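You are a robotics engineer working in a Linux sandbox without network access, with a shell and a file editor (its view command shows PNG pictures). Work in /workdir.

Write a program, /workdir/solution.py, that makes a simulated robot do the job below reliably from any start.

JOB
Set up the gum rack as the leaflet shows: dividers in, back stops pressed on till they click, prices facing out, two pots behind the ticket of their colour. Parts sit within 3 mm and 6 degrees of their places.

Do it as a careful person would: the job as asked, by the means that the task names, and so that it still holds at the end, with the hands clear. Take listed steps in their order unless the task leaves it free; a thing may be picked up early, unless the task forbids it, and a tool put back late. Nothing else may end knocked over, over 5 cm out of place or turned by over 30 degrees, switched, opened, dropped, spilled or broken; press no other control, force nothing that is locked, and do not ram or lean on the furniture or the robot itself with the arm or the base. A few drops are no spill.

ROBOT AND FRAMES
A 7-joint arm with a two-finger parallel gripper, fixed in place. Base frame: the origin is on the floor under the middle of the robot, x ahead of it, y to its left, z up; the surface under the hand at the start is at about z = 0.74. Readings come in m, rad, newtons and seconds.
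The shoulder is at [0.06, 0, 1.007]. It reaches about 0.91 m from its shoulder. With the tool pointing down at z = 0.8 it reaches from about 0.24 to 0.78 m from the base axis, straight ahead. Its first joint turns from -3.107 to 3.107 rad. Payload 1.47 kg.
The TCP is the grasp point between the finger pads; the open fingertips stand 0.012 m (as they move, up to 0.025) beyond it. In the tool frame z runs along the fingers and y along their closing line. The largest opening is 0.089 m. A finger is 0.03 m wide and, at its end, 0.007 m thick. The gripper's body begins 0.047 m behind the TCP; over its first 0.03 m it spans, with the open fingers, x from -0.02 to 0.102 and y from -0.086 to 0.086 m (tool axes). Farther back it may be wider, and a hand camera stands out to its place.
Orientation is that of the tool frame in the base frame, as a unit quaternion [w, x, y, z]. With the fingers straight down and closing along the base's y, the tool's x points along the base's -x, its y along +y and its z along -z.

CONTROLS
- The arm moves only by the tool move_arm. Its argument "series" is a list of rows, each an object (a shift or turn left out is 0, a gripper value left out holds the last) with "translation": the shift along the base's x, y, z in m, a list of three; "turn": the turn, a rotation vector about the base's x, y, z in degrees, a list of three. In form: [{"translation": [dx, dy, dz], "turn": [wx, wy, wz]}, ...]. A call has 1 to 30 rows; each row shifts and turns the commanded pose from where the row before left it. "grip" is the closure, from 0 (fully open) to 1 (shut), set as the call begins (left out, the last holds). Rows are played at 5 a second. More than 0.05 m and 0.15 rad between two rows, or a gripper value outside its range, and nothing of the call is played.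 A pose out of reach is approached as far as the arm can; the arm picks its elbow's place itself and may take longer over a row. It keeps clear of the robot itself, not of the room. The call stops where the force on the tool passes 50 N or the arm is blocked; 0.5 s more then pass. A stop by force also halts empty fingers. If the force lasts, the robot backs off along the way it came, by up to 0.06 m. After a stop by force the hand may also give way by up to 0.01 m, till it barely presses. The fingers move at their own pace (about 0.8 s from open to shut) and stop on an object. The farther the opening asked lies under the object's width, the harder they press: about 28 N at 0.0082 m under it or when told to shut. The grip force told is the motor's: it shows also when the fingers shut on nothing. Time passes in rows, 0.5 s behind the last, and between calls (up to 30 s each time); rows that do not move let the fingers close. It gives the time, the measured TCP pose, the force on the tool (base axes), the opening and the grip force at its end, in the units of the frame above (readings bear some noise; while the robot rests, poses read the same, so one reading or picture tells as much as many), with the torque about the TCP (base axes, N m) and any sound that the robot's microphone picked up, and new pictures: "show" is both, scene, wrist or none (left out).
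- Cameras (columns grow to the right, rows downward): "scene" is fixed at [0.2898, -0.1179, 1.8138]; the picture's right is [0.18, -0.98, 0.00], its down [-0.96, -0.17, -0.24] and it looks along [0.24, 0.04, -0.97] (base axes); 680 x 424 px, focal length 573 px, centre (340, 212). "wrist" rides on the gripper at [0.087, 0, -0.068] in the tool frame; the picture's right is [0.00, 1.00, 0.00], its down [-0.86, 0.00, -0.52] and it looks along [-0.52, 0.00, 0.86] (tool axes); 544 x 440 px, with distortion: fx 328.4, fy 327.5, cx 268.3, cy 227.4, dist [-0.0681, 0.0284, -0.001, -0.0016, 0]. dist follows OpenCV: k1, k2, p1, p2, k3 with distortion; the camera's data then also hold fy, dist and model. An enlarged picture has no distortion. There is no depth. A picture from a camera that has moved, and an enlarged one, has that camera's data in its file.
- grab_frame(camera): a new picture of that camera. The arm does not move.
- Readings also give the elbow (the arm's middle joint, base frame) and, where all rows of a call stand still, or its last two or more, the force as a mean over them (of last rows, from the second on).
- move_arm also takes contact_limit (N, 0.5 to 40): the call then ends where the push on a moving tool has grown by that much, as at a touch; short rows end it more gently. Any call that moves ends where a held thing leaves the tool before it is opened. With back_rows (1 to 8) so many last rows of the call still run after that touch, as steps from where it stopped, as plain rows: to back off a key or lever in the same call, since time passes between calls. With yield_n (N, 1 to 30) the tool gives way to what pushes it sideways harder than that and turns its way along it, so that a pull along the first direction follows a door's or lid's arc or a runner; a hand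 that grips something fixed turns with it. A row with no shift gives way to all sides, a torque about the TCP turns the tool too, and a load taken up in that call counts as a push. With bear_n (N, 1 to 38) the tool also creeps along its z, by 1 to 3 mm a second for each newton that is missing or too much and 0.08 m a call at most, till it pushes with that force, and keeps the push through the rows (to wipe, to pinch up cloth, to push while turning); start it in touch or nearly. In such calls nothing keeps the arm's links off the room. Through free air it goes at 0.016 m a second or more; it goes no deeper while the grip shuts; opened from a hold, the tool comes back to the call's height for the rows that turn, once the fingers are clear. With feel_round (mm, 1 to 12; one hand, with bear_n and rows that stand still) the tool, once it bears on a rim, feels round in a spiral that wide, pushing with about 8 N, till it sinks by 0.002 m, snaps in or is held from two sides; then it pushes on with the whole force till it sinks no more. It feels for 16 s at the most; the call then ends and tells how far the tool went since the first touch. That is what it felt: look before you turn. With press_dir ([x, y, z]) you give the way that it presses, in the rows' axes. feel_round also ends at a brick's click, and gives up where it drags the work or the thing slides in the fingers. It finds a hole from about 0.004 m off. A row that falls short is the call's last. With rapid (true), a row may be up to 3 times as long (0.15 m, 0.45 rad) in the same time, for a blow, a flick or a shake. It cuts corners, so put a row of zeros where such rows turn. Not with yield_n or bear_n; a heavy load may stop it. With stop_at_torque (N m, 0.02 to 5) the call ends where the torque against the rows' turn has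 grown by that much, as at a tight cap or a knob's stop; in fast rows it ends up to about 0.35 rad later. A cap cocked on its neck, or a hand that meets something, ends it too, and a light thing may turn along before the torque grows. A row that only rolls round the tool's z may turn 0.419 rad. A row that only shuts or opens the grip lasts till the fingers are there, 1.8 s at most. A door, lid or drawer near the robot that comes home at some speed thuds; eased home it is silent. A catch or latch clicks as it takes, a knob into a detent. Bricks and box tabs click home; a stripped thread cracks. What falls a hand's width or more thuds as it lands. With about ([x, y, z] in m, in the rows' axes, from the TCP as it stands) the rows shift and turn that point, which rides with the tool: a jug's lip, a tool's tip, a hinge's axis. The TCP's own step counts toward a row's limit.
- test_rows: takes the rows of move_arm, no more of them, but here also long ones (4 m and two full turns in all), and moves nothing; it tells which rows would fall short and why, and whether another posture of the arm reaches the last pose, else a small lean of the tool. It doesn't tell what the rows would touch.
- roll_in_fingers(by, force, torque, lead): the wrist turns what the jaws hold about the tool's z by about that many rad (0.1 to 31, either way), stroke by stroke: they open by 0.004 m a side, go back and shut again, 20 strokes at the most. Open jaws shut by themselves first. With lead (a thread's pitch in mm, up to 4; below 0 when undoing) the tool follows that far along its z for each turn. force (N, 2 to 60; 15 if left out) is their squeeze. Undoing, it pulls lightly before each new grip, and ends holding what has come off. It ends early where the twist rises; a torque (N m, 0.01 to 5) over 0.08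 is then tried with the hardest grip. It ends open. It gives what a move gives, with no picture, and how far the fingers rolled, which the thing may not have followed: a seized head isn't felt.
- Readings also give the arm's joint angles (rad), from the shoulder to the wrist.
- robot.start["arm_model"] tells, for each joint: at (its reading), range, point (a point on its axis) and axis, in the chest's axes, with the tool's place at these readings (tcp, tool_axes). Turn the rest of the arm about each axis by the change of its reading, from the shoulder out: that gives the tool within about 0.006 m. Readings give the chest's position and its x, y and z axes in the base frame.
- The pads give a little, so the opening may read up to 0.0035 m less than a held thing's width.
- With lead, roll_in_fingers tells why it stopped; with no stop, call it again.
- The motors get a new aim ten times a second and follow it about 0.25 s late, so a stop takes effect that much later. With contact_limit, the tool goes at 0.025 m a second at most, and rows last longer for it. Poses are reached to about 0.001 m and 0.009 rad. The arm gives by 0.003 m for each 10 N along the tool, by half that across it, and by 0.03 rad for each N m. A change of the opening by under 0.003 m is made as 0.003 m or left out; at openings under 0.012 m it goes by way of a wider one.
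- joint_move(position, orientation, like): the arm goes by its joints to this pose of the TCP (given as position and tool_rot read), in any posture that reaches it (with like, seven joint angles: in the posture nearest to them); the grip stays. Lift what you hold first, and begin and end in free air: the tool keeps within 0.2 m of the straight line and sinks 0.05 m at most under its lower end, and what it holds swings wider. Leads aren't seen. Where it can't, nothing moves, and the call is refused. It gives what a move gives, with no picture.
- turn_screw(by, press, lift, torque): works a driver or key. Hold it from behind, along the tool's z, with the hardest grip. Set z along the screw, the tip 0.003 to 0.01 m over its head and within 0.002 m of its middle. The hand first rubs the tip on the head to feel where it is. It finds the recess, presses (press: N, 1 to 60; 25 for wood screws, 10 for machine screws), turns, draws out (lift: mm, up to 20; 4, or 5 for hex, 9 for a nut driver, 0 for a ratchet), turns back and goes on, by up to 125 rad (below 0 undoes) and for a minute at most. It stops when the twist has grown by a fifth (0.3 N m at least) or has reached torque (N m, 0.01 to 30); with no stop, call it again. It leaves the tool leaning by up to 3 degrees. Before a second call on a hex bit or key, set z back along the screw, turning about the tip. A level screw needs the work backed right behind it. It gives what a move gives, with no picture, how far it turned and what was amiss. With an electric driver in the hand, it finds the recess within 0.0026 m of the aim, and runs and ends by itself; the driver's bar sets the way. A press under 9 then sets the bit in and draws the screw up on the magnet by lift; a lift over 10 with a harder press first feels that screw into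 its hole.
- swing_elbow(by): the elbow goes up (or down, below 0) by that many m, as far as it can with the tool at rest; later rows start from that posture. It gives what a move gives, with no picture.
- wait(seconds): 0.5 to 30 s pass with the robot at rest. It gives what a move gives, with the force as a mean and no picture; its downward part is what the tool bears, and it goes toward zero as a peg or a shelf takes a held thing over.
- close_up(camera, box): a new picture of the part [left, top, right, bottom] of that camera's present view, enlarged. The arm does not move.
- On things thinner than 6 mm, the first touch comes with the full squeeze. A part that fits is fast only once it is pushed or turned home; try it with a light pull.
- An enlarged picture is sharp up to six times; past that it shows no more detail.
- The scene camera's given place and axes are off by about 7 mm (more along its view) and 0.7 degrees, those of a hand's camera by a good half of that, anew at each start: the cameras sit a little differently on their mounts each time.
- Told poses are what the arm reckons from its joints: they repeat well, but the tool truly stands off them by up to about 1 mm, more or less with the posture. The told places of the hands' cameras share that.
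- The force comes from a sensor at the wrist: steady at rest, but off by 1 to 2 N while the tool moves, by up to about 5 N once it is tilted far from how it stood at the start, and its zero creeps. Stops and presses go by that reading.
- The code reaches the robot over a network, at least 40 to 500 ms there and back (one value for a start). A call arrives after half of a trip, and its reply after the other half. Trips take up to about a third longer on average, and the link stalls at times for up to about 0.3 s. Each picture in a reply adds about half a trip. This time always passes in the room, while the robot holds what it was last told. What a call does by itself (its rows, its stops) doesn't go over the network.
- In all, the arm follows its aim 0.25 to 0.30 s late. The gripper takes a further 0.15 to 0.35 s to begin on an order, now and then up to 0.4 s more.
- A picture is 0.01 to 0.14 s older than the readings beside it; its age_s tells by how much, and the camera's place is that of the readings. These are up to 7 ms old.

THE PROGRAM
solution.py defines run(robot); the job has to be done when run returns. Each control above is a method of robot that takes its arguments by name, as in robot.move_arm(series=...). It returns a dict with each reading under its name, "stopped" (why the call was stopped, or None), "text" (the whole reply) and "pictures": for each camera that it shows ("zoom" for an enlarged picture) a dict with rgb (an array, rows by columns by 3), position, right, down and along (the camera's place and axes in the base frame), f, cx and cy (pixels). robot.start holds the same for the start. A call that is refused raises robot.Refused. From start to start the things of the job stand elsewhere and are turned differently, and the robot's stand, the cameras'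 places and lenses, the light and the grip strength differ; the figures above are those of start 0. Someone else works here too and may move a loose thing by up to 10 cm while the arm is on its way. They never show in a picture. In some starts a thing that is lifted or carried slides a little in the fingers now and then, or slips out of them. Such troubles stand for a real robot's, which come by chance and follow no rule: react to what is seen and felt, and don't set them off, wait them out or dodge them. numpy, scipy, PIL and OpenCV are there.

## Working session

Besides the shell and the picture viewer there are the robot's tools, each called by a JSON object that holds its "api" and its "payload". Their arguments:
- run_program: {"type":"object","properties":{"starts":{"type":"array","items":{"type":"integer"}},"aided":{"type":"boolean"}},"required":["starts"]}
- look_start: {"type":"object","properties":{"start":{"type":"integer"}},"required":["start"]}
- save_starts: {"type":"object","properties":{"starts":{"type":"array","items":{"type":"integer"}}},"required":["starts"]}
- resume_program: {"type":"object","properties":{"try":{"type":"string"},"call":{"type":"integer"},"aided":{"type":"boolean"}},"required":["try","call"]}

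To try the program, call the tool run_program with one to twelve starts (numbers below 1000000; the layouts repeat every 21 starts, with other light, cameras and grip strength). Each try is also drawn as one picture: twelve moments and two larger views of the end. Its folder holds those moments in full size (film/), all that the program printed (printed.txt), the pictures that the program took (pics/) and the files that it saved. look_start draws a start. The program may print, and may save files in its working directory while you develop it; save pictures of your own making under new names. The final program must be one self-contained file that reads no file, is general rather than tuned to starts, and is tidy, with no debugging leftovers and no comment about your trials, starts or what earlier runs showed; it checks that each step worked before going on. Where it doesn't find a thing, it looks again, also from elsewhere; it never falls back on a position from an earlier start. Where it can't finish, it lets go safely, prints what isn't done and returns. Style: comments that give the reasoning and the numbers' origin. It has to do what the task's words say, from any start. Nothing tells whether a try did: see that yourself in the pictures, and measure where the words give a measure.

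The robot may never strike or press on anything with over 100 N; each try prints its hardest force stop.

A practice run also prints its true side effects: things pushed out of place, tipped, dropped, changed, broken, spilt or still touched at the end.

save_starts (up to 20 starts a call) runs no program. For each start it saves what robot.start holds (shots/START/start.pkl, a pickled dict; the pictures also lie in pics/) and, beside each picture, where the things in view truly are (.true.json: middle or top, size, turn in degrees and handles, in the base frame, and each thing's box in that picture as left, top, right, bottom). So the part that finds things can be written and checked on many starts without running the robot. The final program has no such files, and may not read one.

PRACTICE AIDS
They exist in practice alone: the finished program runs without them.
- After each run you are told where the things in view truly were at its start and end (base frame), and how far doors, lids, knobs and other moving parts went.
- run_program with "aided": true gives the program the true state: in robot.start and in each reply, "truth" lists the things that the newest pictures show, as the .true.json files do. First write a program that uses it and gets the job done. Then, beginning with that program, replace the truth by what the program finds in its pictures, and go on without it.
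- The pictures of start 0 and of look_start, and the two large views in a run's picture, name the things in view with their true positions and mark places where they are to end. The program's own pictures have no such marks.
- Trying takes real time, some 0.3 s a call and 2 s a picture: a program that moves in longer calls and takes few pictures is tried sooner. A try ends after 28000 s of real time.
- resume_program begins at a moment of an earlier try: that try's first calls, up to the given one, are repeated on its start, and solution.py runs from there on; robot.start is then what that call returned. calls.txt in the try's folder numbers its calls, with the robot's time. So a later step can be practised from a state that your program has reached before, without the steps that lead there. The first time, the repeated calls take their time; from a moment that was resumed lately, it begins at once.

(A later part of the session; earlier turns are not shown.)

```bash
cd /workdir; for s in 63 64; do echo == $s; grep -n '^PUSH\|^DRAG\|^FOUND\|^put\|SHOT\|TROUBLE\|^take\|FORCED\|DONE\|gripped' runs/017_start$s/log.txt | cut -c1-230; done
```

```text
== 63
333:take divider <584.0 112.8 749.2|-0.0 -0.0 -1.7> grip <0.0 0.0 45.7|180.0 0.0 0.0> 4.00 0.00 lean 0.05
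344:  gripped 3.90
348:FORCED DROP divider 0.33 <523.7 69.5 888.4|180.0 -3.1 0.2>
350:TROUBLE SLIP divider <486.0 40.0 843.7|0.1 -0.0 -1.9> thud
393:FOUND divider <512.4 65.1 739.5|1.6 81.8 158.1>
401:DRAG divider <511.4 61.5 771.0|-115.2 -106.3 -30.9> [117.38 -24.95 0.00]
407:  SHOT drag 1 []
453:FOUND divider <558.1 53.5 741.5|-90.0 1.3 -1.3>
463:DRAG divider <558.7 75.5 766.8|179.5 13.5 0.0> [117.38 -24.95 0.00]
469:  SHOT drag 2 [('lane divider', [0.673, 0.051, 0.742], -82.0, 90)]
515:FOUND divider <672.6 28.7 741.5|1.9 126.4 126.4>
546:take divider <672.6 28.7 741.5|-90.0 1.4 -1.4> grip <0.0 -21.8 21.9|-90.0 -0.0 -0.0> 43.70 0.00 lean 0.00
558:  gripped 44.10
561:put divider stand <641.3 61.9 745.0|-57.0 0.9 -1.7> lean 33.00
568:  SHOT rest 3 [('lane divider', [0.642, 0.08, 0.756], -92.0, 57)]
571:  SHOT dropped 4 [('lane divider', [0.641, 0.079, 0.753], -91.0, 55)]
573:  SHOT stood 5 [('lane divider', [0.642, 0.092, 0.761], -92.0, 21)]
619:FOUND divider <641.9 85.0 738.9|0.7 31.2 175.5>
622:take divider <641.9 85.0 738.9|0.7 31.2 175.5> grip <-0.0 -0.0 53.7|0.0 180.0 0.0> 4.00 0.00 lean 20.15
634:  gripped 4.70
637:put deck <403.2 -22.2 750.6|-0.1 -0.1 70.8> lean 0.10
675:TROUBLE the divider has tipped in the fingers
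680:put None <330.1 -417.3 739.5|0.0 0.0 60.0> lean 35.19
698:  SHOT rest 6 [('lane divider', [0.315, -0.428, 0.804], 139.0, 39)]
749:FOUND divider <294.8 -431.2 741.5|-53.0 90.1 -90.1>
785:take divider <294.8 -431.2 741.5|-53.0 90.1 -90.1> grip <0.0 -21.8 21.9|-90.0 -0.0 -0.0> 43.70 0.00 lean 0.00
798:  gripped 44.10
801:put divider stand <613.4 62.5 745.1|-57.0 1.0 -1.8> lean 33.00
804:TROUBLE SLIP divider <612.8 63.1 779.0|-57.1 1.3 -1.6> thud
848:FOUND divider <611.2 63.3 739.2|1.3 80.5 159.2>
851:PUSH divider <610.4 38.3 762.8|125.2 -129.3 -0.0> [1.09 33.70 0.00]
858:  SHOT push 7 [('lane divider', [0.612, 0.093, 0.762], -92.0, 13)]
904:FOUND divider <611.9 88.7 738.7|0.4 20.2 177.0>
907:take divider <611.9 88.7 738.7|0.4 20.2 177.0> grip <-0.0 -0.0 53.7|0.0 180.0 0.0> 4.00 0.00 lean 13.04
919:  gripped 3.90
922:put deck <403.2 -22.2 750.6|-0.1 -0.1 70.8> lean 0.18
965:DONE divider [-0.22 0.11 -0.34 4.31 -0.79 -0.89]
1004:take divider <585.6 146.9 748.8|-0.0 -0.0 -1.7> grip <0.0 0.0 45.7|180.0 0.0 0.0> 4.00 0.00 lean 0.04
1015:  gripped 3.90
1019:FORCED DROP divider 0.41 <533.6 69.1 890.0|-179.8 2.7 -0.0>
1021:TROUBLE SLIP divider <508.0 29.6 844.4|0.3 0.2 -1.6> thud
1064:FOUND divider <539.0 85.4 741.5|89.4 -12.5 -12.5>
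1070:DRAG divider <532.9 64.3 766.8|179.6 12.2 0.0> [115.39 -32.94 0.00]
1076:  SHOT drag 8 [('lane divider', [0.645, 0.031, 0.742], 97.0, 90)]
1122:FOUND divider <651.1 52.5 741.5|-16.6 -118.8 118.8>
1151:take divider <651.1 52.5 741.5|-16.6 -118.8 118.8> grip <-0.0 -21.8 21.9|-0.0 -127.3 -127.3> 43.70 0.00 lean 0.00
1162:  gripped 44.10
1165:put divider stand <613.2 62.7 745.1|-57.0 0.9 -1.7> lean 33.00
1172:  SHOT rest 9 [('lane divider', [0.614, 0.081, 0.756], 88.0, 57)]
1175:  SHOT dropped 10 [('lane divider', [0.614, 0.079, 0.753], 88.0, 56)]
1177:  SHOT stood 11 [('lane divider', [0.615, 0.093, 0.761], 88.0, 21)]
1224:FOUND divider <614.2 85.8 738.8|0.4 31.9 175.3>
1227:take divider <614.2 85.8 738.8|0.4 31.9 175.3> grip <-0.0 -0.0 53.7|0.0 180.0 0.0> 4.00 0.00 lean 20.65
1239:  gripped 0.00
1244:TROUBLE the fingers did not close on the divider
1287:FOUND divider <612.5 44.5 741.5|1.1 -126.8 -126.8>
1295:DRAG divider <612.1 66.5 766.8|179.7 10.8 0.0> [39.13 -8.32 0.00]
1301:  SHOT drag 12 [('lane divider', [0.652, 0.059, 0.742], 87.0, 90)]
1347:FOUND divider <651.6 37.0 741.5|1.0 -126.8 -126.8>
1380:take divider <651.6 37.0 741.5|-90.0 -0.7 0.7> grip <47.0 -22.9 21.9|-89.9 3.9 -3.9> 43.70 0.00 lean 5.00
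1391:  gripped 44.10
1394:put divider stand <641.2 61.8 744.9|-57.0 0.9 -1.8> lean 33.35
1401:  SHOT rest 13 [('lane divider', [0.643, 0.079, 0.756], 88.0, 56)]
1404:  SHOT dropped 14 [('lane divider', [0.643, 0.08, 0.754], 88.0, 54)]
1406:  SHOT stood 15 [('lane divider', [0.643, 0.09, 0.761], 92.0, 19)]
1452:FOUND divider <642.4 66.6 739.9|1.1 75.0 161.8>
1455:PUSH divider <641.6 41.6 763.5|125.3 -129.3 -0.0> [0.93 29.83 0.00]
1462:  SHOT push 16 [('lane divider', [0.607, 0.054, 0.742], 87.0, 90)]
1508:FOUND divider <605.7 32.5 741.5|2.7 126.0 126.0>
1541:take divider <605.7 32.5 741.5|-90.0 2.0 -2.0> grip <0.0 -21.8 21.9|-90.0 -0.0 -0.0> 43.70 0.00 lean 0.00
1552:  gripped 44.10
1555:put divider stand <613.7 63.1 745.0|-57.0 0.9 -1.8> lean 33.00
1562:  SHOT rest 17 [('lane divider', [0.614, 0.08, 0.756], 88.0, 57)]
1565:  SHOT dropped 18 [('lane divider', [0.614, 0.081, 0.754], 88.0, 55)]
1567:  SHOT stood 19 [('lane divider', [0.615, 0.093, 0.761], 88.0, 17)]
1613:FOUND divider <614.6 87.4 738.6|0.5 25.5 176.4>
1616:take divider <614.6 87.4 738.6|0.5 25.5 176.4> grip <-0.0 -0.0 53.7|0.0 180.0 0.0> 4.00 0.00 lean 16.45
1628:  gripped 0.00
1633:TROUBLE the fingers did not close on the divider
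1676:FOUND divider <613.4 46.8 741.5|2.2 126.2 126.2>
1684:DRAG divider <614.2 68.8 766.8|179.7 11.1 0.0> [18.27 -8.13 0.00]
1690:  SHOT drag 20 [('lane divider', [0.633, 0.061, 0.742], 72.0, 90)]
1736:FOUND divider <631.5 39.0 741.5|2.2 126.3 126.3>
1767:take divider <631.5 39.0 741.5|-90.0 1.6 -1.6> grip <62.0 -21.8 21.9|-90.0 -0.0 -0.0> 43.70 0.00 lean 0.00
1779:  gripped 44.50
1782:put divider stand <585.4 63.9 744.8|-57.0 0.9 -1.7> lean 33.00
1789:  SHOT rest 21 [('lane divider', [0.588, 0.081, 0.757], 89.0, 57)]
1792:  SHOT dropped 22 [('lane divider', [0.588, 0.081, 0.754], 88.0, 55)]
1794:  SHOT stood 23 [('lane divider', [0.588, 0.094, 0.761], 88.0, 19)]
1839:FOUND divider <588.1 87.3 738.9|0.6 29.3 175.8>
1842:take divider <588.1 87.3 738.9|0.6 29.3 175.8> grip <-0.0 -0.0 53.7|0.0 180.0 0.0> 4.00 0.00 lean 18.93
1854:  gripped 0.00
1859:TROUBLE the fingers did not close on the divider
1900:FOUND divider <586.6 47.6 741.5|2.0 126.4 126.4>
1908:DRAG divider <587.3 69.6 766.8|179.6 11.8 0.0> [78.25 -16.63 0.00]
1914:  SHOT drag 24 [('lane divider', [0.665, 0.051, 0.742], 103.0, 90)]
1960:FOUND divider <663.6 29.5 741.5|1.9 126.4 126.4>
1987:take divider <663.6 29.5 741.5|-90.0 1.4 -1.4> grip <0.0 -21.8 21.9|-90.0 -0.0 -0.0> 43.70 0.00 lean 0.00
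1999:  gripped 44.10
2002:put divider stand <641.2 61.8 745.1|-57.0 0.9 -1.7> lean 33.00
2009:  SHOT rest 25 [('lane divider', [0.642, 0.079, 0.757], 88.0, 57)]
2012:  SHOT dropped 26 [('lane divider', [0.642, 0.079, 0.753], 88.0, 55)]
2014:  SHOT stood 27 [('lane divider', [0.643, 0.092, 0.761], 88.0, 20)]
2060:FOUND divider <642.1 67.6 739.0|1.1 73.8 162.4>
2063:PUSH divider <641.3 42.6 762.6|125.3 -129.2 -0.0> [0.87 28.60 0.00]
2070:  SHOT push 28 [('lane divider', [0.642, 0.093, 0.762], 88.0, 13)]
2117:FOUND divider <642.3 87.7 739.2|0.2 20.6 177.0>
2120:take divider <642.3 87.7 739.2|0.2 20.6 177.0> grip <-0.0 -0.0 53.7|0.0 180.0 0.0> 4.00 0.00 lean 13.27
2132:  gripped 3.90
2135:put deck <462.0 -42.6 751.4|-0.0 -0.0 70.9> lean 0.12
2178:DONE divider [-0.28 -0.08 -0.41 7.02 -0.66 0.58]
2209:take divider <586.2 181.5 749.1|0.2 -0.0 -1.9> grip <0.0 0.0 45.7|180.0 0.0 0.0> 4.00 0.00 lean 0.24
2221:  gripped 3.90
2225:FORCED DROP divider 0.18 <573.7 135.8 890.1|-179.9 2.3 -0.4>
2227:TROUBLE SLIP divider <561.7 89.4 844.3|0.2 -0.2 -1.5> 
2272:FOUND divider <569.5 41.1 741.5|9.4 122.7 122.7>
2313:take divider <569.5 41.1 741.5|-89.8 6.9 -6.9> grip <62.0 -21.8 21.9|-90.0 -0.0 -0.0> 43.70 0.00 lean 0.00
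2324:  gripped 44.10
2327:put divider stand <571.5 64.2 745.0|-57.0 0.8 -1.6> lean 32.99
2334:  SHOT rest 29 [('lane divider', [0.574, 0.081, 0.756], -92.0, 57)]
2337:  SHOT dropped 30 [('lane divider', [0.574, 0.081, 0.753], -92.0, 56)]
2339:  SHOT stood 31 [('lane divider', [0.573, 0.095, 0.761], -92.0, 19)]
2384:FOUND divider <573.2 87.9 739.5|0.4 29.7 175.8>
2387:take divider <573.2 87.9 739.5|0.4 29.7 175.8> grip <-0.0 -0.0 53.7|0.0 180.0 0.0> 4.00 0.00 lean 19.16
2399:  gripped 3.90
2402:put deck <520.3 -63.1 751.0|-0.0 0.0 70.8> lean 0.40
2436:DONE divider [-0.51 -0.33 -0.49 7.39 0.60 0.83]
2473:take divider <587.3 215.8 748.9|0.6 -0.0 -1.9> grip <0.0 0.0 45.7|180.0 0.0 0.0> 4.00 0.00 lean 0.56
2484:  gripped 3.90
2488:FORCED DROP divider 0.42 <582.4 91.0 889.3|179.9 -3.2 0.4>
2490:TROUBLE SLIP divider <581.6 42.7 843.7|0.0 -0.0 -2.1> thud
2535:FOUND divider <589.9 74.8 741.5|89.4 -12.5 -12.5>
2568:take divider <589.9 74.8 741.5|89.4 -12.5 -12.5> grip <35.0 21.8 21.9|90.0 0.0 0.0> 43.70 0.00 lean 0.00
2580:  gripped 44.10
2583:put divider stand <641.6 62.6 745.0|1.2 85.2 156.8> lean 33.00
2589:TROUBLE SLIP divider <643.2 62.7 749.5|0.0 85.0 156.6> thud
2637:FOUND divider <646.5 44.6 741.5|2.2 -126.3 -126.3>
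2670:take divider <646.5 44.6 741.5|-90.0 -1.5 1.5> grip <47.0 -22.9 21.9|-89.9 3.9 -3.9> 43.70 0.00 lean 5.00
2681:TROUBLE the hand does not get to the divider
2723:FOUND divider <646.5 44.7 741.5|2.3 -126.2 -126.2>
2756:take divider <646.5 44.7 741.5|-90.0 -1.6 1.6> grip <72.0 -23.9 21.9|-89.8 7.9 -7.9> 43.70 0.00 lean 10.00
2768:  gripped 44.10
2771:put divider stand <613.6 63.5 745.0|-57.0 0.9 -1.7> lean 34.35
2778:  SHOT rest 32 []
2781:  SHOT dropped 33 []
2783:  SHOT stood 34 []
2829:FOUND divider <613.5 67.0 739.3|1.0 76.5 161.2>
2832:PUSH divider <612.8 42.0 762.9|125.5 -129.0 -0.0> [0.87 30.98 0.00]
2839:  SHOT push 35 [('lane divider', [0.614, 0.094, 0.762], 88.0, 12)]
2886:FOUND divider <613.9 89.4 738.4|0.4 19.0 177.3>
2889:take divider <613.9 89.4 738.4|0.4 19.0 177.3> grip <-0.0 -0.0 53.7|0.0 180.0 0.0> 4.00 0.00 lean 12.22
2901:  gripped 3.90
2904:put deck <578.7 -83.3 750.9|-0.1 -0.0 70.9> lean 0.11
2947:DONE divider [0.70 0.07 -0.32 2.42 1.48 0.61]
== 64
297:take divider <568.7 133.5 749.5|-0.2 -0.0 12.6> grip <0.0 0.0 45.7|180.0 0.0 0.0> 4.00 0.00 lean 0.17
309:  gripped 4.00
313:FORCED DROP divider 0.04 <561.0 126.8 890.8|178.8 19.8 0.0>
315:TROUBLE SLIP divider <526.7 93.6 844.8|0.0 -0.0 12.6> thud
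358:FOUND divider <551.4 114.6 761.6|-4.7 42.9 -162.1>
361:take divider <551.4 114.6 761.6|-4.7 42.9 -162.1> grip <-0.0 -0.0 53.7|0.0 180.0 0.0> 4.00 0.00 lean 29.63
373:  gripped 10.40
378:TROUBLE the fingers did not close on the divider
417:FOUND divider <551.1 115.7 761.5|-4.6 42.0 -162.8>
420:take divider <551.1 115.7 761.5|-4.6 42.0 -162.8> grip <0.0 0.0 45.7|180.0 0.0 0.0> 4.00 0.00 lean 28.93
432:  gripped 12.70
437:TROUBLE the fingers did not close on the divider
477:FOUND divider <550.2 119.6 761.3|-4.1 39.0 -163.9>
480:PUSH divider <545.0 144.0 785.6|113.4 139.8 0.0> [4.42 -21.01 0.00]
487:  SHOT push 1 [('lane divider', [0.56, 0.175, 0.772], -78.0, 4), ('lane divider', [0.553, 0.105, 0.784], -78.0, 8), ('lane divider', [0.574, 0.107, 0.772], -78.0, 8)]
530:FOUND divider <555.1 92.1 741.2|4.3 -44.8 -162.4>
533:DRAG divider <504.0 92.8 799.5|179.0 18.5 0.0> [109.63 -48.81 0.00]
538:TROUBLE the hand met something on its way down
578:FOUND divider <553.9 102.3 804.8|18.6 -177.7 -12.9>
591:DRAG divider <539.3 132.7 801.7|126.2 -77.3 52.3> [-80.00 0.00 0.00]
598:  SHOT drag 2 []
676:FOUND divider <539.8 216.2 780.3|-14.5 164.8 -60.3>
682:DRAG divider <530.6 230.5 798.7|122.4 -81.4 50.7> [-64.72 47.02 0.00]
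688:  SHOT drag 3 [('blueberry price ticket', [0.512, 0.304, 0.774], -91.0, 7)]
732:FOUND divider <528.4 203.1 749.6|0.0 -0.0 -170.2>
738:DRAG divider <509.4 227.1 801.2|135.7 -65.5 56.2> [-78.25 16.63 0.00]
787:FOUND divider <527.5 203.0 794.1|-15.6 179.3 -0.0>
793:DRAG divider <523.1 213.3 815.9|142.8 -93.7 18.8> [-78.25 16.63 0.00]
799:  SHOT drag 4 [('back stop', [0.38, 0.246, 0.771], -77.0, 0)]
842:FOUND divider <527.6 203.1 793.8|15.6 -179.3 0.0>
848:DRAG divider <552.6 230.5 803.4|146.1 -49.9 60.5> [-78.25 16.63 0.00]
896:FOUND divider <528.2 203.0 793.3|15.5 -179.3 0.0>
902:DRAG divider <466.0 222.2 800.0|124.3 -79.4 51.5> [-26.77 29.73 0.00]
950:FOUND divider <528.0 203.3 750.0|0.0 -0.0 -170.3>
956:DRAG divider <478.7 194.8 817.3|175.7 38.9 0.0> [-78.25 16.63 0.00]
962:  SHOT drag 5 [('back stop', [0.38, 0.246, 0.771], -77.0, 0)]
1004:FOUND divider <525.9 209.0 778.1|-12.8 152.0 -85.9>
1010:DRAG divider <461.6 157.3 789.6|-134.2 -67.5 -55.6> [-64.72 47.02 0.00]
1016:TROUBLE the hand met something on its way down
1168:FOUND divider <538.8 178.6 752.1|10.6 -122.1 -122.1>
1174:DRAG divider <521.7 217.3 782.7|145.8 -71.3 39.1> [-117.38 24.95 0.00]
1179:TROUBLE the hand met something on its way down
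1220:FOUND divider <516.7 218.3 760.9|-10.6 122.1 -122.1>
1245:take divider <516.7 218.3 760.9|-10.6 122.1 -122.1> grip <74.0 -22.9 21.9|-89.9 3.9 -3.9> 43.70 0.00 lean 5.00
1256:TROUBLE the hand does not get to the divider
1331:FOUND divider <527.9 204.4 748.9|-0.0 -0.0 -170.1>
1339:take divider <527.9 204.4 748.9|-0.0 -0.0 -170.1> grip <-1.2 -0.0 51.6|0.0 175.0 0.0> 4.00 -6.00 lean 5.00
1350:  gripped 4.00
1353:put None <351.2 396.0 740.0|0.0 0.0 0.0> lean 4.93
1366:  SHOT rest 6 [('lane divider', [0.351, 0.397, 0.762], 90.0, 0)]
1375:take divider <350.8 396.7 739.6|-0.2 -0.1 -0.1> grip <0.0 0.0 45.7|180.0 0.0 0.0> 4.00 0.00 lean 0.27
1387:  gripped 4.00
1390:put deck <374.7 -46.7 750.7|-0.1 -0.1 71.4> lean 0.30
1424:DONE divider [-0.01 -0.33 -0.54 10.24 0.29 0.83]
1458:take divider <545.8 100.3 749.3|0.3 -0.0 9.8> grip <0.0 0.0 45.7|180.0 0.0 0.0> 4.00 0.00 lean 0.28
1465:TROUBLE the divider is not where it was
1495:take divider <547.2 100.2 749.7|1.6 0.1 10.1> grip <0.0 0.0 45.7|180.0 0.0 0.0> 4.00 0.00 lean 1.59
1506:  gripped 7.60
1511:TROUBLE the fingers did not close on the divider
1516:take divider <547.5 100.3 749.4|-0.2 2.8 -170.5> grip <1.2 0.0 45.6|179.8 -0.0 -7.9> 4.00 6.00 lean 5.35
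1528:  gripped 4.00
1532:FORCED DROP divider 0.33 <509.5 46.0 890.4|-14.8 173.3 -8.5>
1534:TROUBLE SLIP divider <483.9 1.5 844.1|0.7 -8.9 -170.3> thud
1580:FOUND divider <507.2 21.9 764.5|-8.1 -147.7 -96.9>
1613:take divider <507.2 21.9 764.5|-113.4 6.2 3.8> grip <47.0 -22.9 21.9|-89.9 3.9 -3.9> 43.70 0.00 lean 23.51
1625:  gripped 16.00
1630:TROUBLE the fingers did not close on the divider
1669:FOUND divider <525.9 101.0 762.8|9.9 -122.5 -122.5>
1701:take divider <525.9 101.0 762.8|9.9 -122.5 -122.5> grip <0.0 21.8 21.9|-0.0 -127.3 127.3> 43.70 0.00 lean 0.00
1713:  gripped 44.10
1716:put divider stand <557.4 49.7 745.4|6.6 -82.0 -151.0> lean 33.00
1721:  SHOT rest 7 [('lane divider', [0.555, 0.068, 0.776], -80.0, 57), ('lane divider', [0.514, 0.046, 0.755], 85.0, 124)]
1724:  SHOT dropped 8 [('lane divider', [0.553, 0.075, 0.763], -81.0, 84), ('lane divider', [0.514, 0.043, 0.755], 80.0, 118)]
1726:  SHOT stood 9 [('lane divider', [0.552, 0.078, 0.76], -81.0, 54), ('lane divider', [0.514, 0.044, 0.754], 85.0, 125)]
1770:FOUND divider <552.4 59.7 745.5|-3.5 -78.3 -156.7>
1773:PUSH divider <552.5 34.7 763.0|127.4 -127.2 -0.0> [-0.03 21.11 0.00]
1780:  SHOT push 10 [('lane divider', [0.552, 0.086, 0.762], -83.0, 29), ('lane divider', [0.513, 0.046, 0.742], 86.0, 90)]
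1823:FOUND divider <553.1 64.1 743.4|-0.9 -73.5 -158.9>
1826:PUSH divider <554.1 39.1 763.4|125.0 129.6 0.0> [-0.63 17.47 0.00]
1833:  SHOT push 11 [('lane divider', [0.552, 0.086, 0.762], -83.0, 31), ('lane divider', [0.513, 0.046, 0.742], 85.0, 90)]
1877:FOUND divider <553.8 61.7 743.8|-0.3 -78.3 -156.7>
1918:take divider <553.8 61.7 743.8|-0.3 -78.3 -156.7> grip <25.0 23.9 21.9|-10.7 -122.0 122.0> 43.70 0.00 lean 37.53
1930:  gripped 0.00
1935:TROUBLE the fingers did not close on the divider
1974:FOUND divider <555.6 61.5 744.2|4.4 -78.9 -154.7>
1982:DRAG divider <558.4 48.9 767.5|-91.5 -107.4 -37.9> [117.38 -24.95 0.00]
1988:  SHOT drag 12 [('lane divider', [0.63, 0.032, 0.742], 2.0, 90)]
2034:FOUND divider <569.6 42.8 745.4|21.4 -94.8 -135.5>
2070:take divider <569.6 42.8 745.4|-69.2 -15.6 14.2> grip <50.0 -22.9 21.9|-89.9 -3.9 3.9> 43.70 0.00 lean 19.28
2082:  gripped 44.10
2085:put divider stand <583.3 58.6 745.6|-56.9 -3.4 6.2> lean 33.30
2092:  SHOT rest 13 [('lane divider', [0.582, 0.075, 0.76], -83.0, 59), ('lane divider', [0.63, 0.031, 0.742], 90.0, 90)]
2095:  SHOT dropped 14 [('lane divider', [0.582, 0.076, 0.753], -83.0, 56), ('lane divider', [0.63, 0.027, 0.742], 85.0, 90)]
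2097:  SHOT stood 15 [('lane divider', [0.581, 0.085, 0.76], -79.0, 25)]
2140:FOUND divider <583.4 63.0 740.0|4.6 -74.2 -157.1>
2143:PUSH divider <586.4 38.2 763.5|134.7 -119.4 -0.0> [-3.63 29.89 0.00]
2150:  SHOT push 16 [('lane divider', [0.581, 0.089, 0.758], -83.0, 37), ('lane divider', [0.63, 0.027, 0.742], 85.0, 90)]
2195:FOUND divider <583.8 65.3 739.6|4.5 -73.4 -157.4>
2198:PUSH divider <586.8 40.5 763.3|119.3 134.8 0.0> [-3.37 27.62 0.00]
2205:  SHOT push 17 [('lane divider', [0.581, 0.092, 0.758], -83.0, 37)]
2250:FOUND divider <583.6 68.8 739.9|4.4 -72.6 -157.6>
2261:DRAG divider <570.7 56.7 767.6|-120.6 -83.3 -50.0> [73.08 -32.54 0.00]
2268:  SHOT drag 18 [('lane divider', [0.644, 0.004, 0.742], 99.0, 90)]
2315:FOUND divider <642.0 -18.5 742.0|6.3 124.3 124.3>
2323:DRAG divider <644.3 3.3 767.4|180.0 0.5 0.0> [26.77 29.73 0.00]
2329:  SHOT drag 19 [('lane divider', [0.67, 0.034, 0.742], -83.0, 90)]
2375:FOUND divider <585.2 65.4 739.9|4.8 -77.0 -155.7>
2381:DRAG divider <586.4 61.4 771.7|-100.7 -117.8 -27.0> [73.08 -32.54 0.00]
2388:  SHOT drag 20 [('lane divider', [0.695, 0.007, 0.742], 93.0, 90)]
2435:FOUND divider <698.2 -14.8 742.0|8.2 -123.3 -123.3>
2470:take divider <698.2 -14.8 742.0|-89.9 -6.0 6.0> grip <0.0 -21.8 21.9|-90.0 -0.0 -0.0> 43.70 0.00 lean 0.00
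2482:  gripped 44.10
2485:put divider stand <610.6 66.7 745.0|-56.9 -3.5 6.4> lean 33.00
2492:  SHOT rest 21 [('lane divider', [0.584, 0.079, 0.753], -83.0, 58), ('lane divider', [0.608, 0.084, 0.759], -83.0, 57)]
2495:  SHOT dropped 22 [('lane divider', [0.584, 0.079, 0.753], -83.0, 58), ('lane divider', [0.609, 0.075, 0.752], -83.0, 58)]
2497:  SHOT stood 23 [('lane divider', [0.582, 0.095, 0.762], -83.0, 11), ('lane divider', [0.607, 0.094, 0.762], -83.0, 11)]
2650:FOUND divider <605.9 100.0 787.0|-10.8 177.3 -24.3>
2656:DRAG divider <611.7 63.9 772.4|-90.9 -107.9 -37.6> [-32.36 -23.51 0.00]
2663:  SHOT drag 24 [('lane divider', [0.582, 0.095, 0.762], -83.0, 11), ('lane divider', [0.607, 0.094, 0.762], -83.0, 11)]
2708:FOUND divider <586.5 99.6 781.9|-11.0 177.2 -26.6>
2714:DRAG divider <592.4 63.0 767.8|-90.6 -108.0 -37.5> [20.00 -34.64 0.00]
2721:  SHOT drag 25 [('lane divider', [0.583, 0.09, 0.756], -83.0, 45), ('lane divider', [0.609, 0.087, 0.756], -83.0, 45)]
2766:FOUND divider <610.5 70.6 739.5|4.6 -70.8 -158.6>
2769:PUSH divider <613.6 45.7 762.9|135.0 -119.1 -0.0> [-3.83 30.47 0.00]
2776:  SHOT push 26 [('lane divider', [0.583, 0.095, 0.762], -83.0, 1), ('lane divider', [0.608, 0.094, 0.762], -83.0, 1)]
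2822:FOUND divider <608.2 93.4 740.0|-0.0 -0.0 -173.0>
2825:DRAG divider <608.2 93.4 807.4|179.4 15.2 0.0> [53.53 -59.45 0.00]
2831:  SHOT drag 27 []
```

```bash
cd /workdir && for s in 66 67; do echo == $s; grep -n '^PUSH\|^DRAG\|^FOUND\|^put\|TROUBLE\|^take\|FORCED\|DONE\|gripped\|by rest' runs/017_start$s/log.txt | cut -c1-200; done
```

```text
== 66
210:take divider <616.2 171.5 749.1|0.3 -0.0 2.8> grip <0.0 0.0 45.7|180.0 0.0 0.0> 4.00 0.00 lean 0.30
221:  gripped 4.10
225:FORCED DROP divider 0.08 <616.4 157.2 890.2|179.8 4.5 0.0>
227:TROUBLE SLIP divider <620.4 109.5 844.8|-0.1 0.1 2.9> thud
273:FOUND divider <616.6 146.2 743.2|1.2 -83.2 155.8>
278:  by rest inf 240 None
279:DRAG divider <616.2 128.0 787.4|180.0 -3.2 -0.0> [40.00 0.00 0.00]
330:FOUND divider <628.3 138.3 739.7|-5.6 -72.5 156.2>
335:  by rest inf 240 None
336:DRAG divider <611.2 137.8 777.3|149.1 -66.2 40.0> [40.00 0.00 0.00]
389:FOUND divider <647.7 139.5 740.3|52.8 -4.0 -8.1>
394:  by rest inf 240 None
395:DRAG divider <635.3 141.5 773.9|136.5 -84.0 36.6> [20.00 0.00 0.00]
448:FOUND divider <663.7 140.3 740.0|61.1 -4.7 -7.7>
453:  by rest inf 240 None
454:TROUBLE there is no way to move the divider
496:FOUND divider <663.6 140.6 740.5|-6.6 -87.6 148.7>
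501:  by rest inf 240 None
502:TROUBLE there is no way to move the divider
544:FOUND divider <663.8 140.2 739.7|61.0 -4.5 -7.9>
549:  by rest inf 240 None
550:TROUBLE there is no way to move the divider
592:FOUND divider <663.8 140.4 740.1|61.0 -4.8 -7.6>
597:  by rest inf 240 None
598:TROUBLE there is no way to move the divider
640:FOUND divider <663.8 140.5 740.2|-6.8 -88.2 148.4>
645:  by rest inf 240 None
646:TROUBLE there is no way to move the divider
688:FOUND divider <663.6 140.6 740.2|-6.4 -87.9 148.4>
693:  by rest inf 240 None
694:TROUBLE there is no way to move the divider
736:FOUND divider <663.6 140.6 740.0|-7.0 -88.0 148.4>
741:  by rest inf 240 None
742:TROUBLE there is no way to move the divider
784:FOUND divider <663.8 140.5 740.3|-6.4 -87.6 148.4>
789:  by rest inf 240 None
790:TROUBLE there is no way to move the divider
832:FOUND divider <663.9 140.2 740.1|-6.7 -87.9 148.5>
837:  by rest inf 240 None
838:TROUBLE there is no way to move the divider
880:FOUND divider <663.8 140.7 740.1|-6.7 -87.9 148.6>
885:  by rest inf 240 None
886:TROUBLE there is no way to move the divider
928:FOUND divider <663.8 140.5 739.8|-7.0 -88.2 148.3>
933:  by rest inf 240 None
934:TROUBLE there is no way to move the divider
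976:FOUND divider <663.7 140.0 739.5|-6.4 -87.2 148.7>
981:  by rest inf 240 None
982:TROUBLE there is no way to move the divider
1024:FOUND divider <663.8 140.3 740.0|61.2 -4.7 -7.7>
1029:  by rest inf 240 None
1030:TROUBLE there is no way to move the divider
1072:FOUND divider <663.7 140.1 739.6|61.3 -4.8 -7.6>
1077:  by rest inf 240 None
1078:TROUBLE there is no way to move the divider
1120:FOUND divider <663.9 140.3 739.9|-6.5 -88.0 148.3>
1125:  by rest inf 240 None
1126:TROUBLE there is no way to move the divider
1168:FOUND divider <663.9 140.2 740.3|-6.9 -87.6 148.6>
1173:  by rest inf 240 None
1174:TROUBLE there is no way to move the divider
== 67
304:take divider <590.1 101.8 750.9|0.0 0.1 -175.4> grip <-0.0 -0.0 45.7|0.0 180.0 0.0> 4.00 0.00 lean 0.06
316:  gripped 4.00
320:FORCED DROP divider 0.11 <584.4 73.0 892.0|179.7 7.0 -0.2>
322:TROUBLE SLIP divider <574.2 25.0 844.8|0.1 -0.2 -175.5> thud
367:FOUND divider <578.6 46.9 767.5|8.4 -157.5 -81.1>
372:  by rest inf 240 None
373:DRAG divider <576.8 64.7 786.5|179.7 11.2 0.0> [-119.33 -12.62 0.00]
422:FOUND divider <555.0 74.1 741.5|-6.3 71.9 -155.0>
427:  by rest inf 240 None
428:DRAG divider <557.9 57.6 788.7|179.7 10.4 0.0> [-39.40 -6.89 0.00]
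476:FOUND divider <527.6 67.3 740.6|-8.1 72.0 -151.9>
483:  by rest inf 240 None
484:DRAG divider <475.1 59.9 773.5|130.7 -90.9 35.0> [-36.54 16.27 0.00]
533:FOUND divider <526.5 67.2 740.8|-8.5 72.0 -151.8>
538:  by rest inf 240 None
539:DRAG divider <465.1 53.1 775.8|155.0 -55.9 41.5> [19.56 4.16 0.00]
589:FOUND divider <533.8 67.4 740.7|-9.6 71.4 -150.2>
594:  by rest inf 240 None
595:DRAG divider <538.2 50.9 788.4|179.7 9.5 0.0> [-19.56 -4.16 0.00]
643:FOUND divider <513.6 65.8 741.0|-9.9 75.3 -148.6>
649:  by rest inf 240 None
650:DRAG divider <518.2 48.6 787.0|179.7 9.5 0.0> [-6.18 19.02 0.00]
698:FOUND divider <513.5 66.0 740.6|-10.1 76.0 -148.2>
703:  by rest inf 240 None
704:DRAG divider <452.2 61.0 767.7|132.9 -69.2 55.1> [-6.18 19.02 0.00]
755:FOUND divider <513.8 66.4 740.6|-10.0 76.0 -148.3>
760:  by rest inf 240 None
761:DRAG divider <470.0 36.3 786.3|179.8 7.9 0.0> [-10.00 17.32 0.00]
809:FOUND divider <513.6 66.3 740.9|-10.0 76.0 -148.2>
815:  by rest inf 240 None
816:DRAG divider <514.1 59.5 783.1|140.6 -96.5 18.5> [19.33 5.12 0.00]
866:FOUND divider <517.9 68.8 741.1|-10.7 83.5 -145.2>
871:  by rest inf 240 None
872:DRAG divider <512.4 54.9 780.0|171.7 -36.2 22.6> [-16.18 11.76 0.00]
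920:FOUND divider <518.0 71.6 740.7|-9.9 85.5 -145.9>
925:  by rest inf 240 None
926:DRAG divider <472.3 53.2 779.3|125.5 -113.4 16.5> [-36.54 16.27 0.00]
975:FOUND divider <517.1 76.8 740.9|-8.1 95.4 -143.2>
980:  by rest inf 240 None
981:DRAG divider <520.4 56.8 781.2|170.7 57.2 0.0> [-78.25 16.63 0.00]
1030:FOUND divider <493.7 83.1 742.8|-3.8 125.5 -125.5>
1035:  by rest inf 240 None
1036:DRAG divider <495.0 61.1 768.2|179.6 12.5 0.0> [-117.38 24.95 0.00]
1127:FOUND divider <398.9 98.2 742.8|-7.1 -123.9 123.9>
1134:  by rest 3.91 240 0
1146:take divider <398.9 98.2 742.8|-7.1 -123.9 123.9> grip <-0.0 -21.8 21.9|-0.0 -127.3 -127.3> 43.70 0.00 lean 0.00
1157:  gripped 43.90
1160:put deck <407.7 -142.4 746.3|-46.4 40.9 -75.5> lean 33.09
1218:FOUND divider <399.0 -143.8 742.8|-72.6 63.9 -63.9>
1226:  by rest inf 240 None
1227:DRAG divider <420.8 -141.0 768.2|179.5 13.6 0.0> [-80.30 -89.18 0.00]
1276:FOUND divider <316.9 -234.9 742.8|-73.6 62.1 -62.1>
1281:  by rest 3.26 240 0
1312:take divider <316.9 -234.9 742.8|-73.6 62.1 -62.1> grip <0.0 -21.8 21.9|-90.0 -0.0 -0.0> 43.70 0.00 lean 0.00
1319:TROUBLE the divider is not where it was
1362:FOUND divider <342.2 -166.1 742.8|-73.5 62.2 -62.2>
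1370:  by rest 3.25 240 0
1407:take divider <342.2 -166.1 742.8|-73.5 62.2 -62.2> grip <0.0 -21.8 21.9|-90.0 -0.0 -0.0> 43.70 0.00 lean 0.00
1419:  gripped 43.90
1422:put divider stand <638.3 63.7 746.8|-57.0 -2.3 4.3> lean 33.00
1480:FOUND divider <637.1 67.3 740.7|3.2 -75.2 -158.8>
1483:PUSH divider <639.2 42.4 764.3|132.5 -121.9 -0.0> [-2.57 30.72 0.00]
1488:TROUBLE the hand met something on its way down
1530:FOUND divider <637.4 67.5 740.6|3.3 -75.3 -158.8>
1533:PUSH divider <639.5 42.6 764.0|121.8 132.6 0.0> [-2.59 30.48 0.00]
1538:TROUBLE the hand met something on its way down
```

```bash
cd /workdir && for d in runs/0{0[5-9],1[0-4]}_start*; do [ -f $d/log.txt ] && awk -v d=$d '/^take/{t=$0} /^put/{p=$0} /TROUBLE SLIP/{ match(t,/<[^|]*/); a=substr(t,RSTART+1,RLENGTH-1); match(p,/<[^|]*/); b=substr(p,RSTART+1,RLENGTH-1); match($0,/<[^|]*/); c=substr($0,RSTART+1,RLENGTH-1); print substr(d,6), $3,$4, "from",a,"to",b,"at",c}' $d/log.txt; done | cut -c1-170
```

```text
011_start21 back stop from 530.9 404.1 739.6 to  at 537.7 354.8 845.6
011_start23 back stop from 674.3 -15.1 739.0 to  at 627.1 -56.2 843.8
011_start23 back stop from 741.4 -85.2 739.9 to  at 677.2 -48.0 768.3
011_start23 back stop from 695.2 -53.1 739.6 to  at 687.7 -57.0 844.5
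011_start25 divider <529.6 from 587.0 134.6 749.6 to  at 529.6 -95.5 773.9
011_start26 back stop from 547.0 384.7 738.8 to  at 547.1 336.2 843.5
011_start29 back stop from 588.7 422.2 740.1 to  at 579.1 412.3 852.4
012_start22 blueberry ticket from 518.2 292.8 750.0 to 496.3 -181.5 751.1 at 507.6 36.8 845.0
013_start42 blueberry pot from 520.8 -329.1 739.3 to 553.0 -71.8 750.7 at 519.9 -327.6 844.4
013_start43 mint pot from 639.9 -215.2 739.4 to 495.3 -181.3 750.9 at 639.8 -214.7 759.8
013_start43 peach pot from 622.2 -296.2 739.8 to 467.2 -72.7 751.3 at 619.1 -292.5 845.4
013_start46 back stop from 689.4 330.6 739.6 to 431.4 -267.9 740.2 at 432.8 -267.4 820.8
013_start46 back stop from 649.1 405.5 739.5 to 476.4 -68.7 751.2 at 637.8 358.8 844.8
013_start46 back stop from 628.5 -50.4 740.2 to 476.4 -68.7 751.2 at 546.2 -46.5 845.4
013_start46 back stop from 535.9 -203.0 740.2 to 640.6 -56.0 740.2 at 641.2 -56.7 845.6
013_start48 peach pot from 490.9 -425.1 740.1 to 628.3 -61.6 751.7 at 490.7 -424.0 845.7
014_start43 mint pot from 718.9 -379.7 738.5 to 521.7 -91.9 750.9 at 720.2 -379.8 760.1
014_start46 peach ticket from 576.0 281.0 749.1 to 616.0 -53.3 751.3 at 593.9 141.5 844.1
014_start52 blueberry ticket from 579.6 305.8 750.1 to 326.2 -116.3 750.7 at 412.6 28.4 843.4
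```

```bash
cd /workdir && cat dev/p3_arm.py
```

```text
# ---------------------------------------------------------------- the arm

# The arm's aim moves on a grid: millimetres, and 0.009 rad about each base axis.
GRID = np.array([MM, MM, MM, 0.009, 0.009, 0.009])
ROW_SHIFT, ROW_TURN = 0.04, 0.14            # a little under the limits of a row
STILL = np.zeros(6)
FULL_OPENING = 0.089
TOUCH = 5                                   # N; clear of the 2 N that moving adds to the reading
HEADROOM = 0.105                            # the filled rack is 92 mm high
HAND_POINTS = edge_points(finger_shape(0.04) + HAND_BODY, 15 * MM)
HAND_CORNERS = corners_of(finger_shape(0.02) + HAND_BODY)


class Slipped(Trouble):
    """The held part has left the fingers."""


def heading_of(tool):
    return np.arctan2(tool[1, 1], tool[0, 1]) + np.pi / 2


def lean_of(tool):
    return np.pi - tilt_of(tool)


def step_between(start, end):
    """The shift and the turn, in base axes, that take one pose to another."""
    return np.r_[end[:3, 3] - start[:3, 3],
                 Rotation.from_matrix(end[:3, :3] @ start[:3, :3].T).as_rotvec()]


def stepped(start, step):
    return pose(start[:3, 3]) @ twist(step) @ pose(axes=start[:3, :3])


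def shortfall(have, want):
    """A cost that grows from 0 to 1 as a margin shrinks from what is wanted to nothing."""
    return max(0.0, 1 - have / want) ** 2


def easiest(options, strain):
    """Of (cost, option) pairs the least sum of cost and strain, and the option that has it."""
    best, chosen = np.inf, None
    for cost, option in sorted(options, key=lambda pair: pair[0]):
        if cost >= best:
            break
        total = cost + strain(option)
        if total < best:
            best, chosen = total, option
    return best, chosen


class Arm:
    """Moves, pictures, and what the arm can reach without touching the leaflet."""

    def __init__(self, robot):
        self.robot, self.model = robot, robot.start["arm_model"]
        self.sounds = ""
        self.note(robot.start)
        picture = robot.start["pictures"]["wrist"]
        axes = Rotation.from_matrix(np.transpose([picture[k] for k in ("right", "down", "along")]))
        self.mount = inv(self.tool) @ pose(picture["position"], axes.as_matrix())
        self.gain = np.ones(3)
        self.chest = np.array(robot.start["chest position"])
        shoulder, elbow, wrist = (np.array(self.model["point"][i]) for i in (1, 3, 5))
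        self.shoulder = self.chest + shoulder
        self.span = norm(elbow - shoulder) + norm(wrist - elbow)
        self.wrist = np.array(self.model["tool_axes"]) @ (wrist - self.model["tcp"])
        self.level = 0.74               # the table; calibration refines it
        self.headroom = HEADROOM
        self.leaflet = None
        self.load = []                  # the pieces of the held part, in the tool frame
        self.load_width = 0.0

    def note(self, reply):
        self.tool = pose(reply["position"],
                         Rotation.from_quat(np.roll(reply["tool_rot"], -1)).as_matrix())
        self.joints, self.opening = np.array(reply["joint angles"]), reply["gripper_width"]
        self.force, self.stopped = np.array(reply["contact_force"]), reply.get("stopped")
        self.sounds += str(reply.get("heard", ""))
        dbg_reply(self, reply)  #DBG

    def look(self, zoom=1.0, at=None):
        """A picture of the hand camera, enlarged round the point `at`."""
        if zoom == 1:
            reply = self.robot.grab_frame(camera="wrist")
        else:
            wide = self.robot.start["pictures"]["wrist"]
            size = np.array(wide["rgb"].shape[1::-1])
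            point = apply(inv(self.tool @ self.mount), at)
            spot = point[:2] / point[2] * wide["f"] + (wide["cx"], wide["cy"])
            corner = np.clip(spot - size / zoom / 2, 0, size - size / zoom)
            box = np.r_[corner, corner + size / zoom]
            reply = self.robot.close_up(camera="wrist", box=box.tolist())
        picture = reply["pictures"]["wrist" if zoom == 1 else "zoom"]
        dbg_truth(reply)  #DBG
        gain = table_gain(picture["rgb"])
        self.gain = self.gain if gain is None else gain
        return View(picture, self.tool, self.opening, self.mount, self.gain, self.load)

    # ---- reach

    def azimuth(self, place):
        return np.arctan2(place[1] - self.shoulder[1], place[0] - self.shoulder[0])

    def spare_reach(self, tool):
        """The wrist lies behind the TCP, and beside the tool's axis towards the shoulder."""
        x, y, z = apply(inv(tool), self.shoulder)
        return self.span - np.hypot(np.hypot(x, y) - norm(self.wrist[:2]), z - self.wrist[2])

    def outlook(self, azimuth):
        """From here the camera looks straight down on a strip from 0.26 to 0.88 m out."""
        return flat(*self.shoulder[:2], self.level, azimuth) @ hand((0.5, 0, 0.36), 0, 34 * DEG)

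    def drawn_in(self, tool, by):
        angle = self.azimuth(tool[:3, 3])
        return flat(-by * np.cos(angle), -by * np.sin(angle)) @ tool

    def within_reach(self, tool, spare=9 * MM):
        for _ in range(3):
            tool = self.drawn_in(tool, max(0.0, spare - self.spare_reach(tool)))
        return tool

    def links(self, joints):
        """The tool's pose at these joint angles, a point on each joint, and its axis."""
        model, chain, points, axes = self.model, pose(self.chest), [], []
        for point, axis, change in zip(np.array(model["point"]), unit(np.array(model["axis"])),
                                       joints - model["at"]):
            points.append(apply(chain, point))
            axes.append(chain[:3, :3] @ axis)
            chain = chain @ twist([*point, *(axis * change)]) @ pose(-point)
        tool = chain @ pose(model["tcp"], np.transpose(model["tool_axes"]))
        return tool, np.array(points), np.array(axes)

    def posture(self, tool):
        """The joint angles for this pose with the elbow on top; None if there are none."""
        if self.spare_reach(tool) < 6 * MM:
            return None
        azimuth = self.azimuth(tool[:3, 3])
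        joints = np.array([azimuth, 0.2, 0, 1.6, 0, 1.3, wrap(azimuth - heading_of(tool))])
        for _ in range(30):
            now, points, axes = self.links(joints)
            miss = step_between(now, tool)
            if norm(miss) < 2e-3:
                joints[6] = wrap(joints[6])
                return joints
            rates = np.hstack([np.cross(axes, now[:3, 3] - points), axes]).T
            rates[:, 2] = 0
            change = rates.T @ np.linalg.solve(rates @ rates.T + 1e-5 * np.eye(6), miss)
            joints += change / max(1, np.abs(change).max() / 0.4)
        return None

    def clearance(self, tool, load=None, hand=True):
        """How far hand and load stay from the leaflet."""
        if self.leaflet is None:
            return 1.0
        corners = [piece.corners for piece in bodies(self.load if load is None else load)]
        return gap(LEAFLET, apply(inv(self.leaflet) @ tool, np.vstack([HAND_POINTS] * hand + corners)))

    def strain(self, tool, load=None):
        """0 for an easy pose, about 1 for each margin that is nearly used up, else infinite."""
        room = self.clearance(tool, load)
        joints = self.posture(tool) if room > 3 * MM else None
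        if joints is None:
            return np.inf
        limits = np.array(self.model["range"])
        slack = np.minimum(joints - limits[:, 0], limits[:, 1] - joints)
        # The wrist is 50 mm thick, and a straight one (sixth joint at 0) turns unsteadily.
        if slack.min() < 0.1 or joints[5] < 0.15 or \
                self.links(joints)[1][5, 2] < self.level + HEADROOM + 0.05:
            return np.inf
        return (shortfall(room, 0.03) + shortfall(self.spare_reach(tool), 0.035)
                + shortfall(slack[6], 0.8) + shortfall(joints[5], 0.5))

    # ---- moves

    def play(self, steps, **options):
        rows = [{"translation": step[:3].tolist(), "turn": (step[3:] / DEG).tolist()}
                for step in steps]
        self.note(self.robot.move_arm(series=rows, **options))
        # A back stop held by its sides may settle 3 mm on to its ribs, but no part more.
        if self.load and ("left the tool" in str(self.stopped)
                          or self.opening < max(2 * MM, self.load_width - 5 * MM)):
            raise Slipped("it slipped out of the fingers")

    def follow(self, path, pace=ROW_SHIFT, **options):
        """Goes straight from pose to pose, `pace` a row. False if the robot stopped it."""
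        steps = []
        for start, end in zip([self.tool] + path, path):
            step = step_between(start, end)
            count = int(max(norm(step[:3]) / pace, norm(step[3:]) / ROW_TURN) + 0.99) or 1
            steps += [step / count] * count
        steps.append(STILL)
        for first in range(0, len(steps), 30):
            self.play(steps[first:first + 30], **options)
            if self.stopped:
                return False
        return True

    def creep(self, goal, pace=5 * MM):
        """Goes to `goal` slowly enough to stop at a touch. False if it did."""
        return self.follow([goal], pace, contact_limit=TOUCH)

    def grip(self, opening):
        self.play([STILL], grip=float(np.clip(1 - opening / FULL_OPENING, 0, 1)))

    def aloft(self, tool):
        """The pose, raised until hand and load clear all that stands on the table."""
        corners = np.vstack([HAND_CORNERS] + [piece.corners for piece in bodies(self.load)])
        lowest = apply(tool, corners)[:, 2].min()
        return self.within_reach(raised(tool, max(0.0, self.level + self.headroom - lowest)))

    def travel(self, goal):
        """Up and across to above `goal`, turning the way that keeps the last joint in range."""
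        start, end = self.aloft(self.tool), self.aloft(goal)
        joints = self.posture(end)
        if joints is None:
            raise Trouble("it is out of reach")
        # The heading is about the azimuth less the last joint's angle.
        turn = self.azimuth(end[:3, 3]) - self.azimuth(start[:3, 3]) - joints[6] + self.joints[6]
        turn += wrap(heading_of(end) - heading_of(start) - turn)
        first, last = (untwist(inv(hand(tool[:3, 3], heading_of(tool))) @ tool)
                       for tool in (start, end))
        count = int(max(norm(step_between(start, end)[:3]) / ROW_SHIFT,
                        (abs(turn) + norm(last - first)) / ROW_TURN)) + 1
        shares = np.arange(1, count) / count
        across = [hand(start[:3, 3] * (1 - t) + end[:3, 3] * t, heading_of(start) + turn * t)
                  @ twist(first * (1 - t) + last * t) for t in shares]
        wanted = min(0.025, self.clearance(start), self.clearance(end)) - MM
        for bow in np.arange(0, 0.25, 0.03):        # bow the way towards the robot if need be
            path = [self.aloft(self.drawn_in(tool, bow * np.sin(np.pi * t) ** 0.5))
                    for tool, t in zip(across, shares)] + [end]
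            if min(map(self.clearance, path)) >= wanted:
                break
        # A pose given twice is a pause, so that the lagging arm does not cut that corner.
        up = [start] * 2 if norm(step_between(self.tool, start)) > 2 * MM else []
        if not self.follow(up + path):
            raise Trouble(f"the arm was {self.stopped}")
        if abs(self.joints[2]) > 0.5:       # the elbow has wandered down to one side
            with contextlib.suppress(self.robot.Refused):
                self.note(self.robot.swing_elbow(by=0.3))
        if (np.abs(step_between(self.tool, end)) > 3 * GRID).any():
            self.follow([end])

    def sit_up(self, tool):
        """Goes to a pose high in the air by the joints, with the elbow on top. In straight
        moves the elbow wanders sideways, and in time the arm would end up twisted."""
        joints = self.posture(tool)
        turn = np.roll(Rotation.from_matrix(tool[:3, :3]).as_quat(), 1)
        if joints is not None:
            with contextlib.suppress(self.robot.Refused):
                self.note(self.robot.joint_move(position=tool[:3, 3].tolist(),
                                                orientation=turn.tolist(), like=joints.tolist()))

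    def go_and_look(self, tool, zoom=1.0, at=None):
        self.travel(tool)
        if abs(self.joints[2]) > 0.2 and not self.load:
            self.sit_up(self.tool)
        return self.look(zoom, at)

    def view(self, target, distance=0.3, sides=(), zoom=1.0):
        """A picture with the point `target` a little above its middle, if possible taken
        well from one of the `sides` (level directions from the target)."""
        ray = self.mount[:3, :3] @ unit(np.array([0, -0.15, 1]))
        ahead = flat(*-(self.mount[:3, 3] + distance * ray))
        options = []
        for turn, lean in itertools.product(np.arange(-150, 151, 15) * DEG,
                                            np.arange(0, 61, 10) * DEG):
            tool = hand(target, self.azimuth(target) + turn, lean) @ ahead
            cost = 0.1 * abs(turn + self.joints[6]) + 0.1 * abs(turn) + lean * (0.5 + abs(turn))
            if len(sides):
                cost += 10 * max(0.0, 0.42 - max(-np.dot(sides, tool[:3, :3] @ ray)))
            options.append((cost, tool))
        _, tool = easiest(options, lambda tool: self.strain(self.aloft(tool))
                          + 20 * norm(step_between(tool, self.aloft(tool))))
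        if tool is None:
            raise Trouble("it cannot be looked at")
        return self.go_and_look(tool, zoom, target)
```

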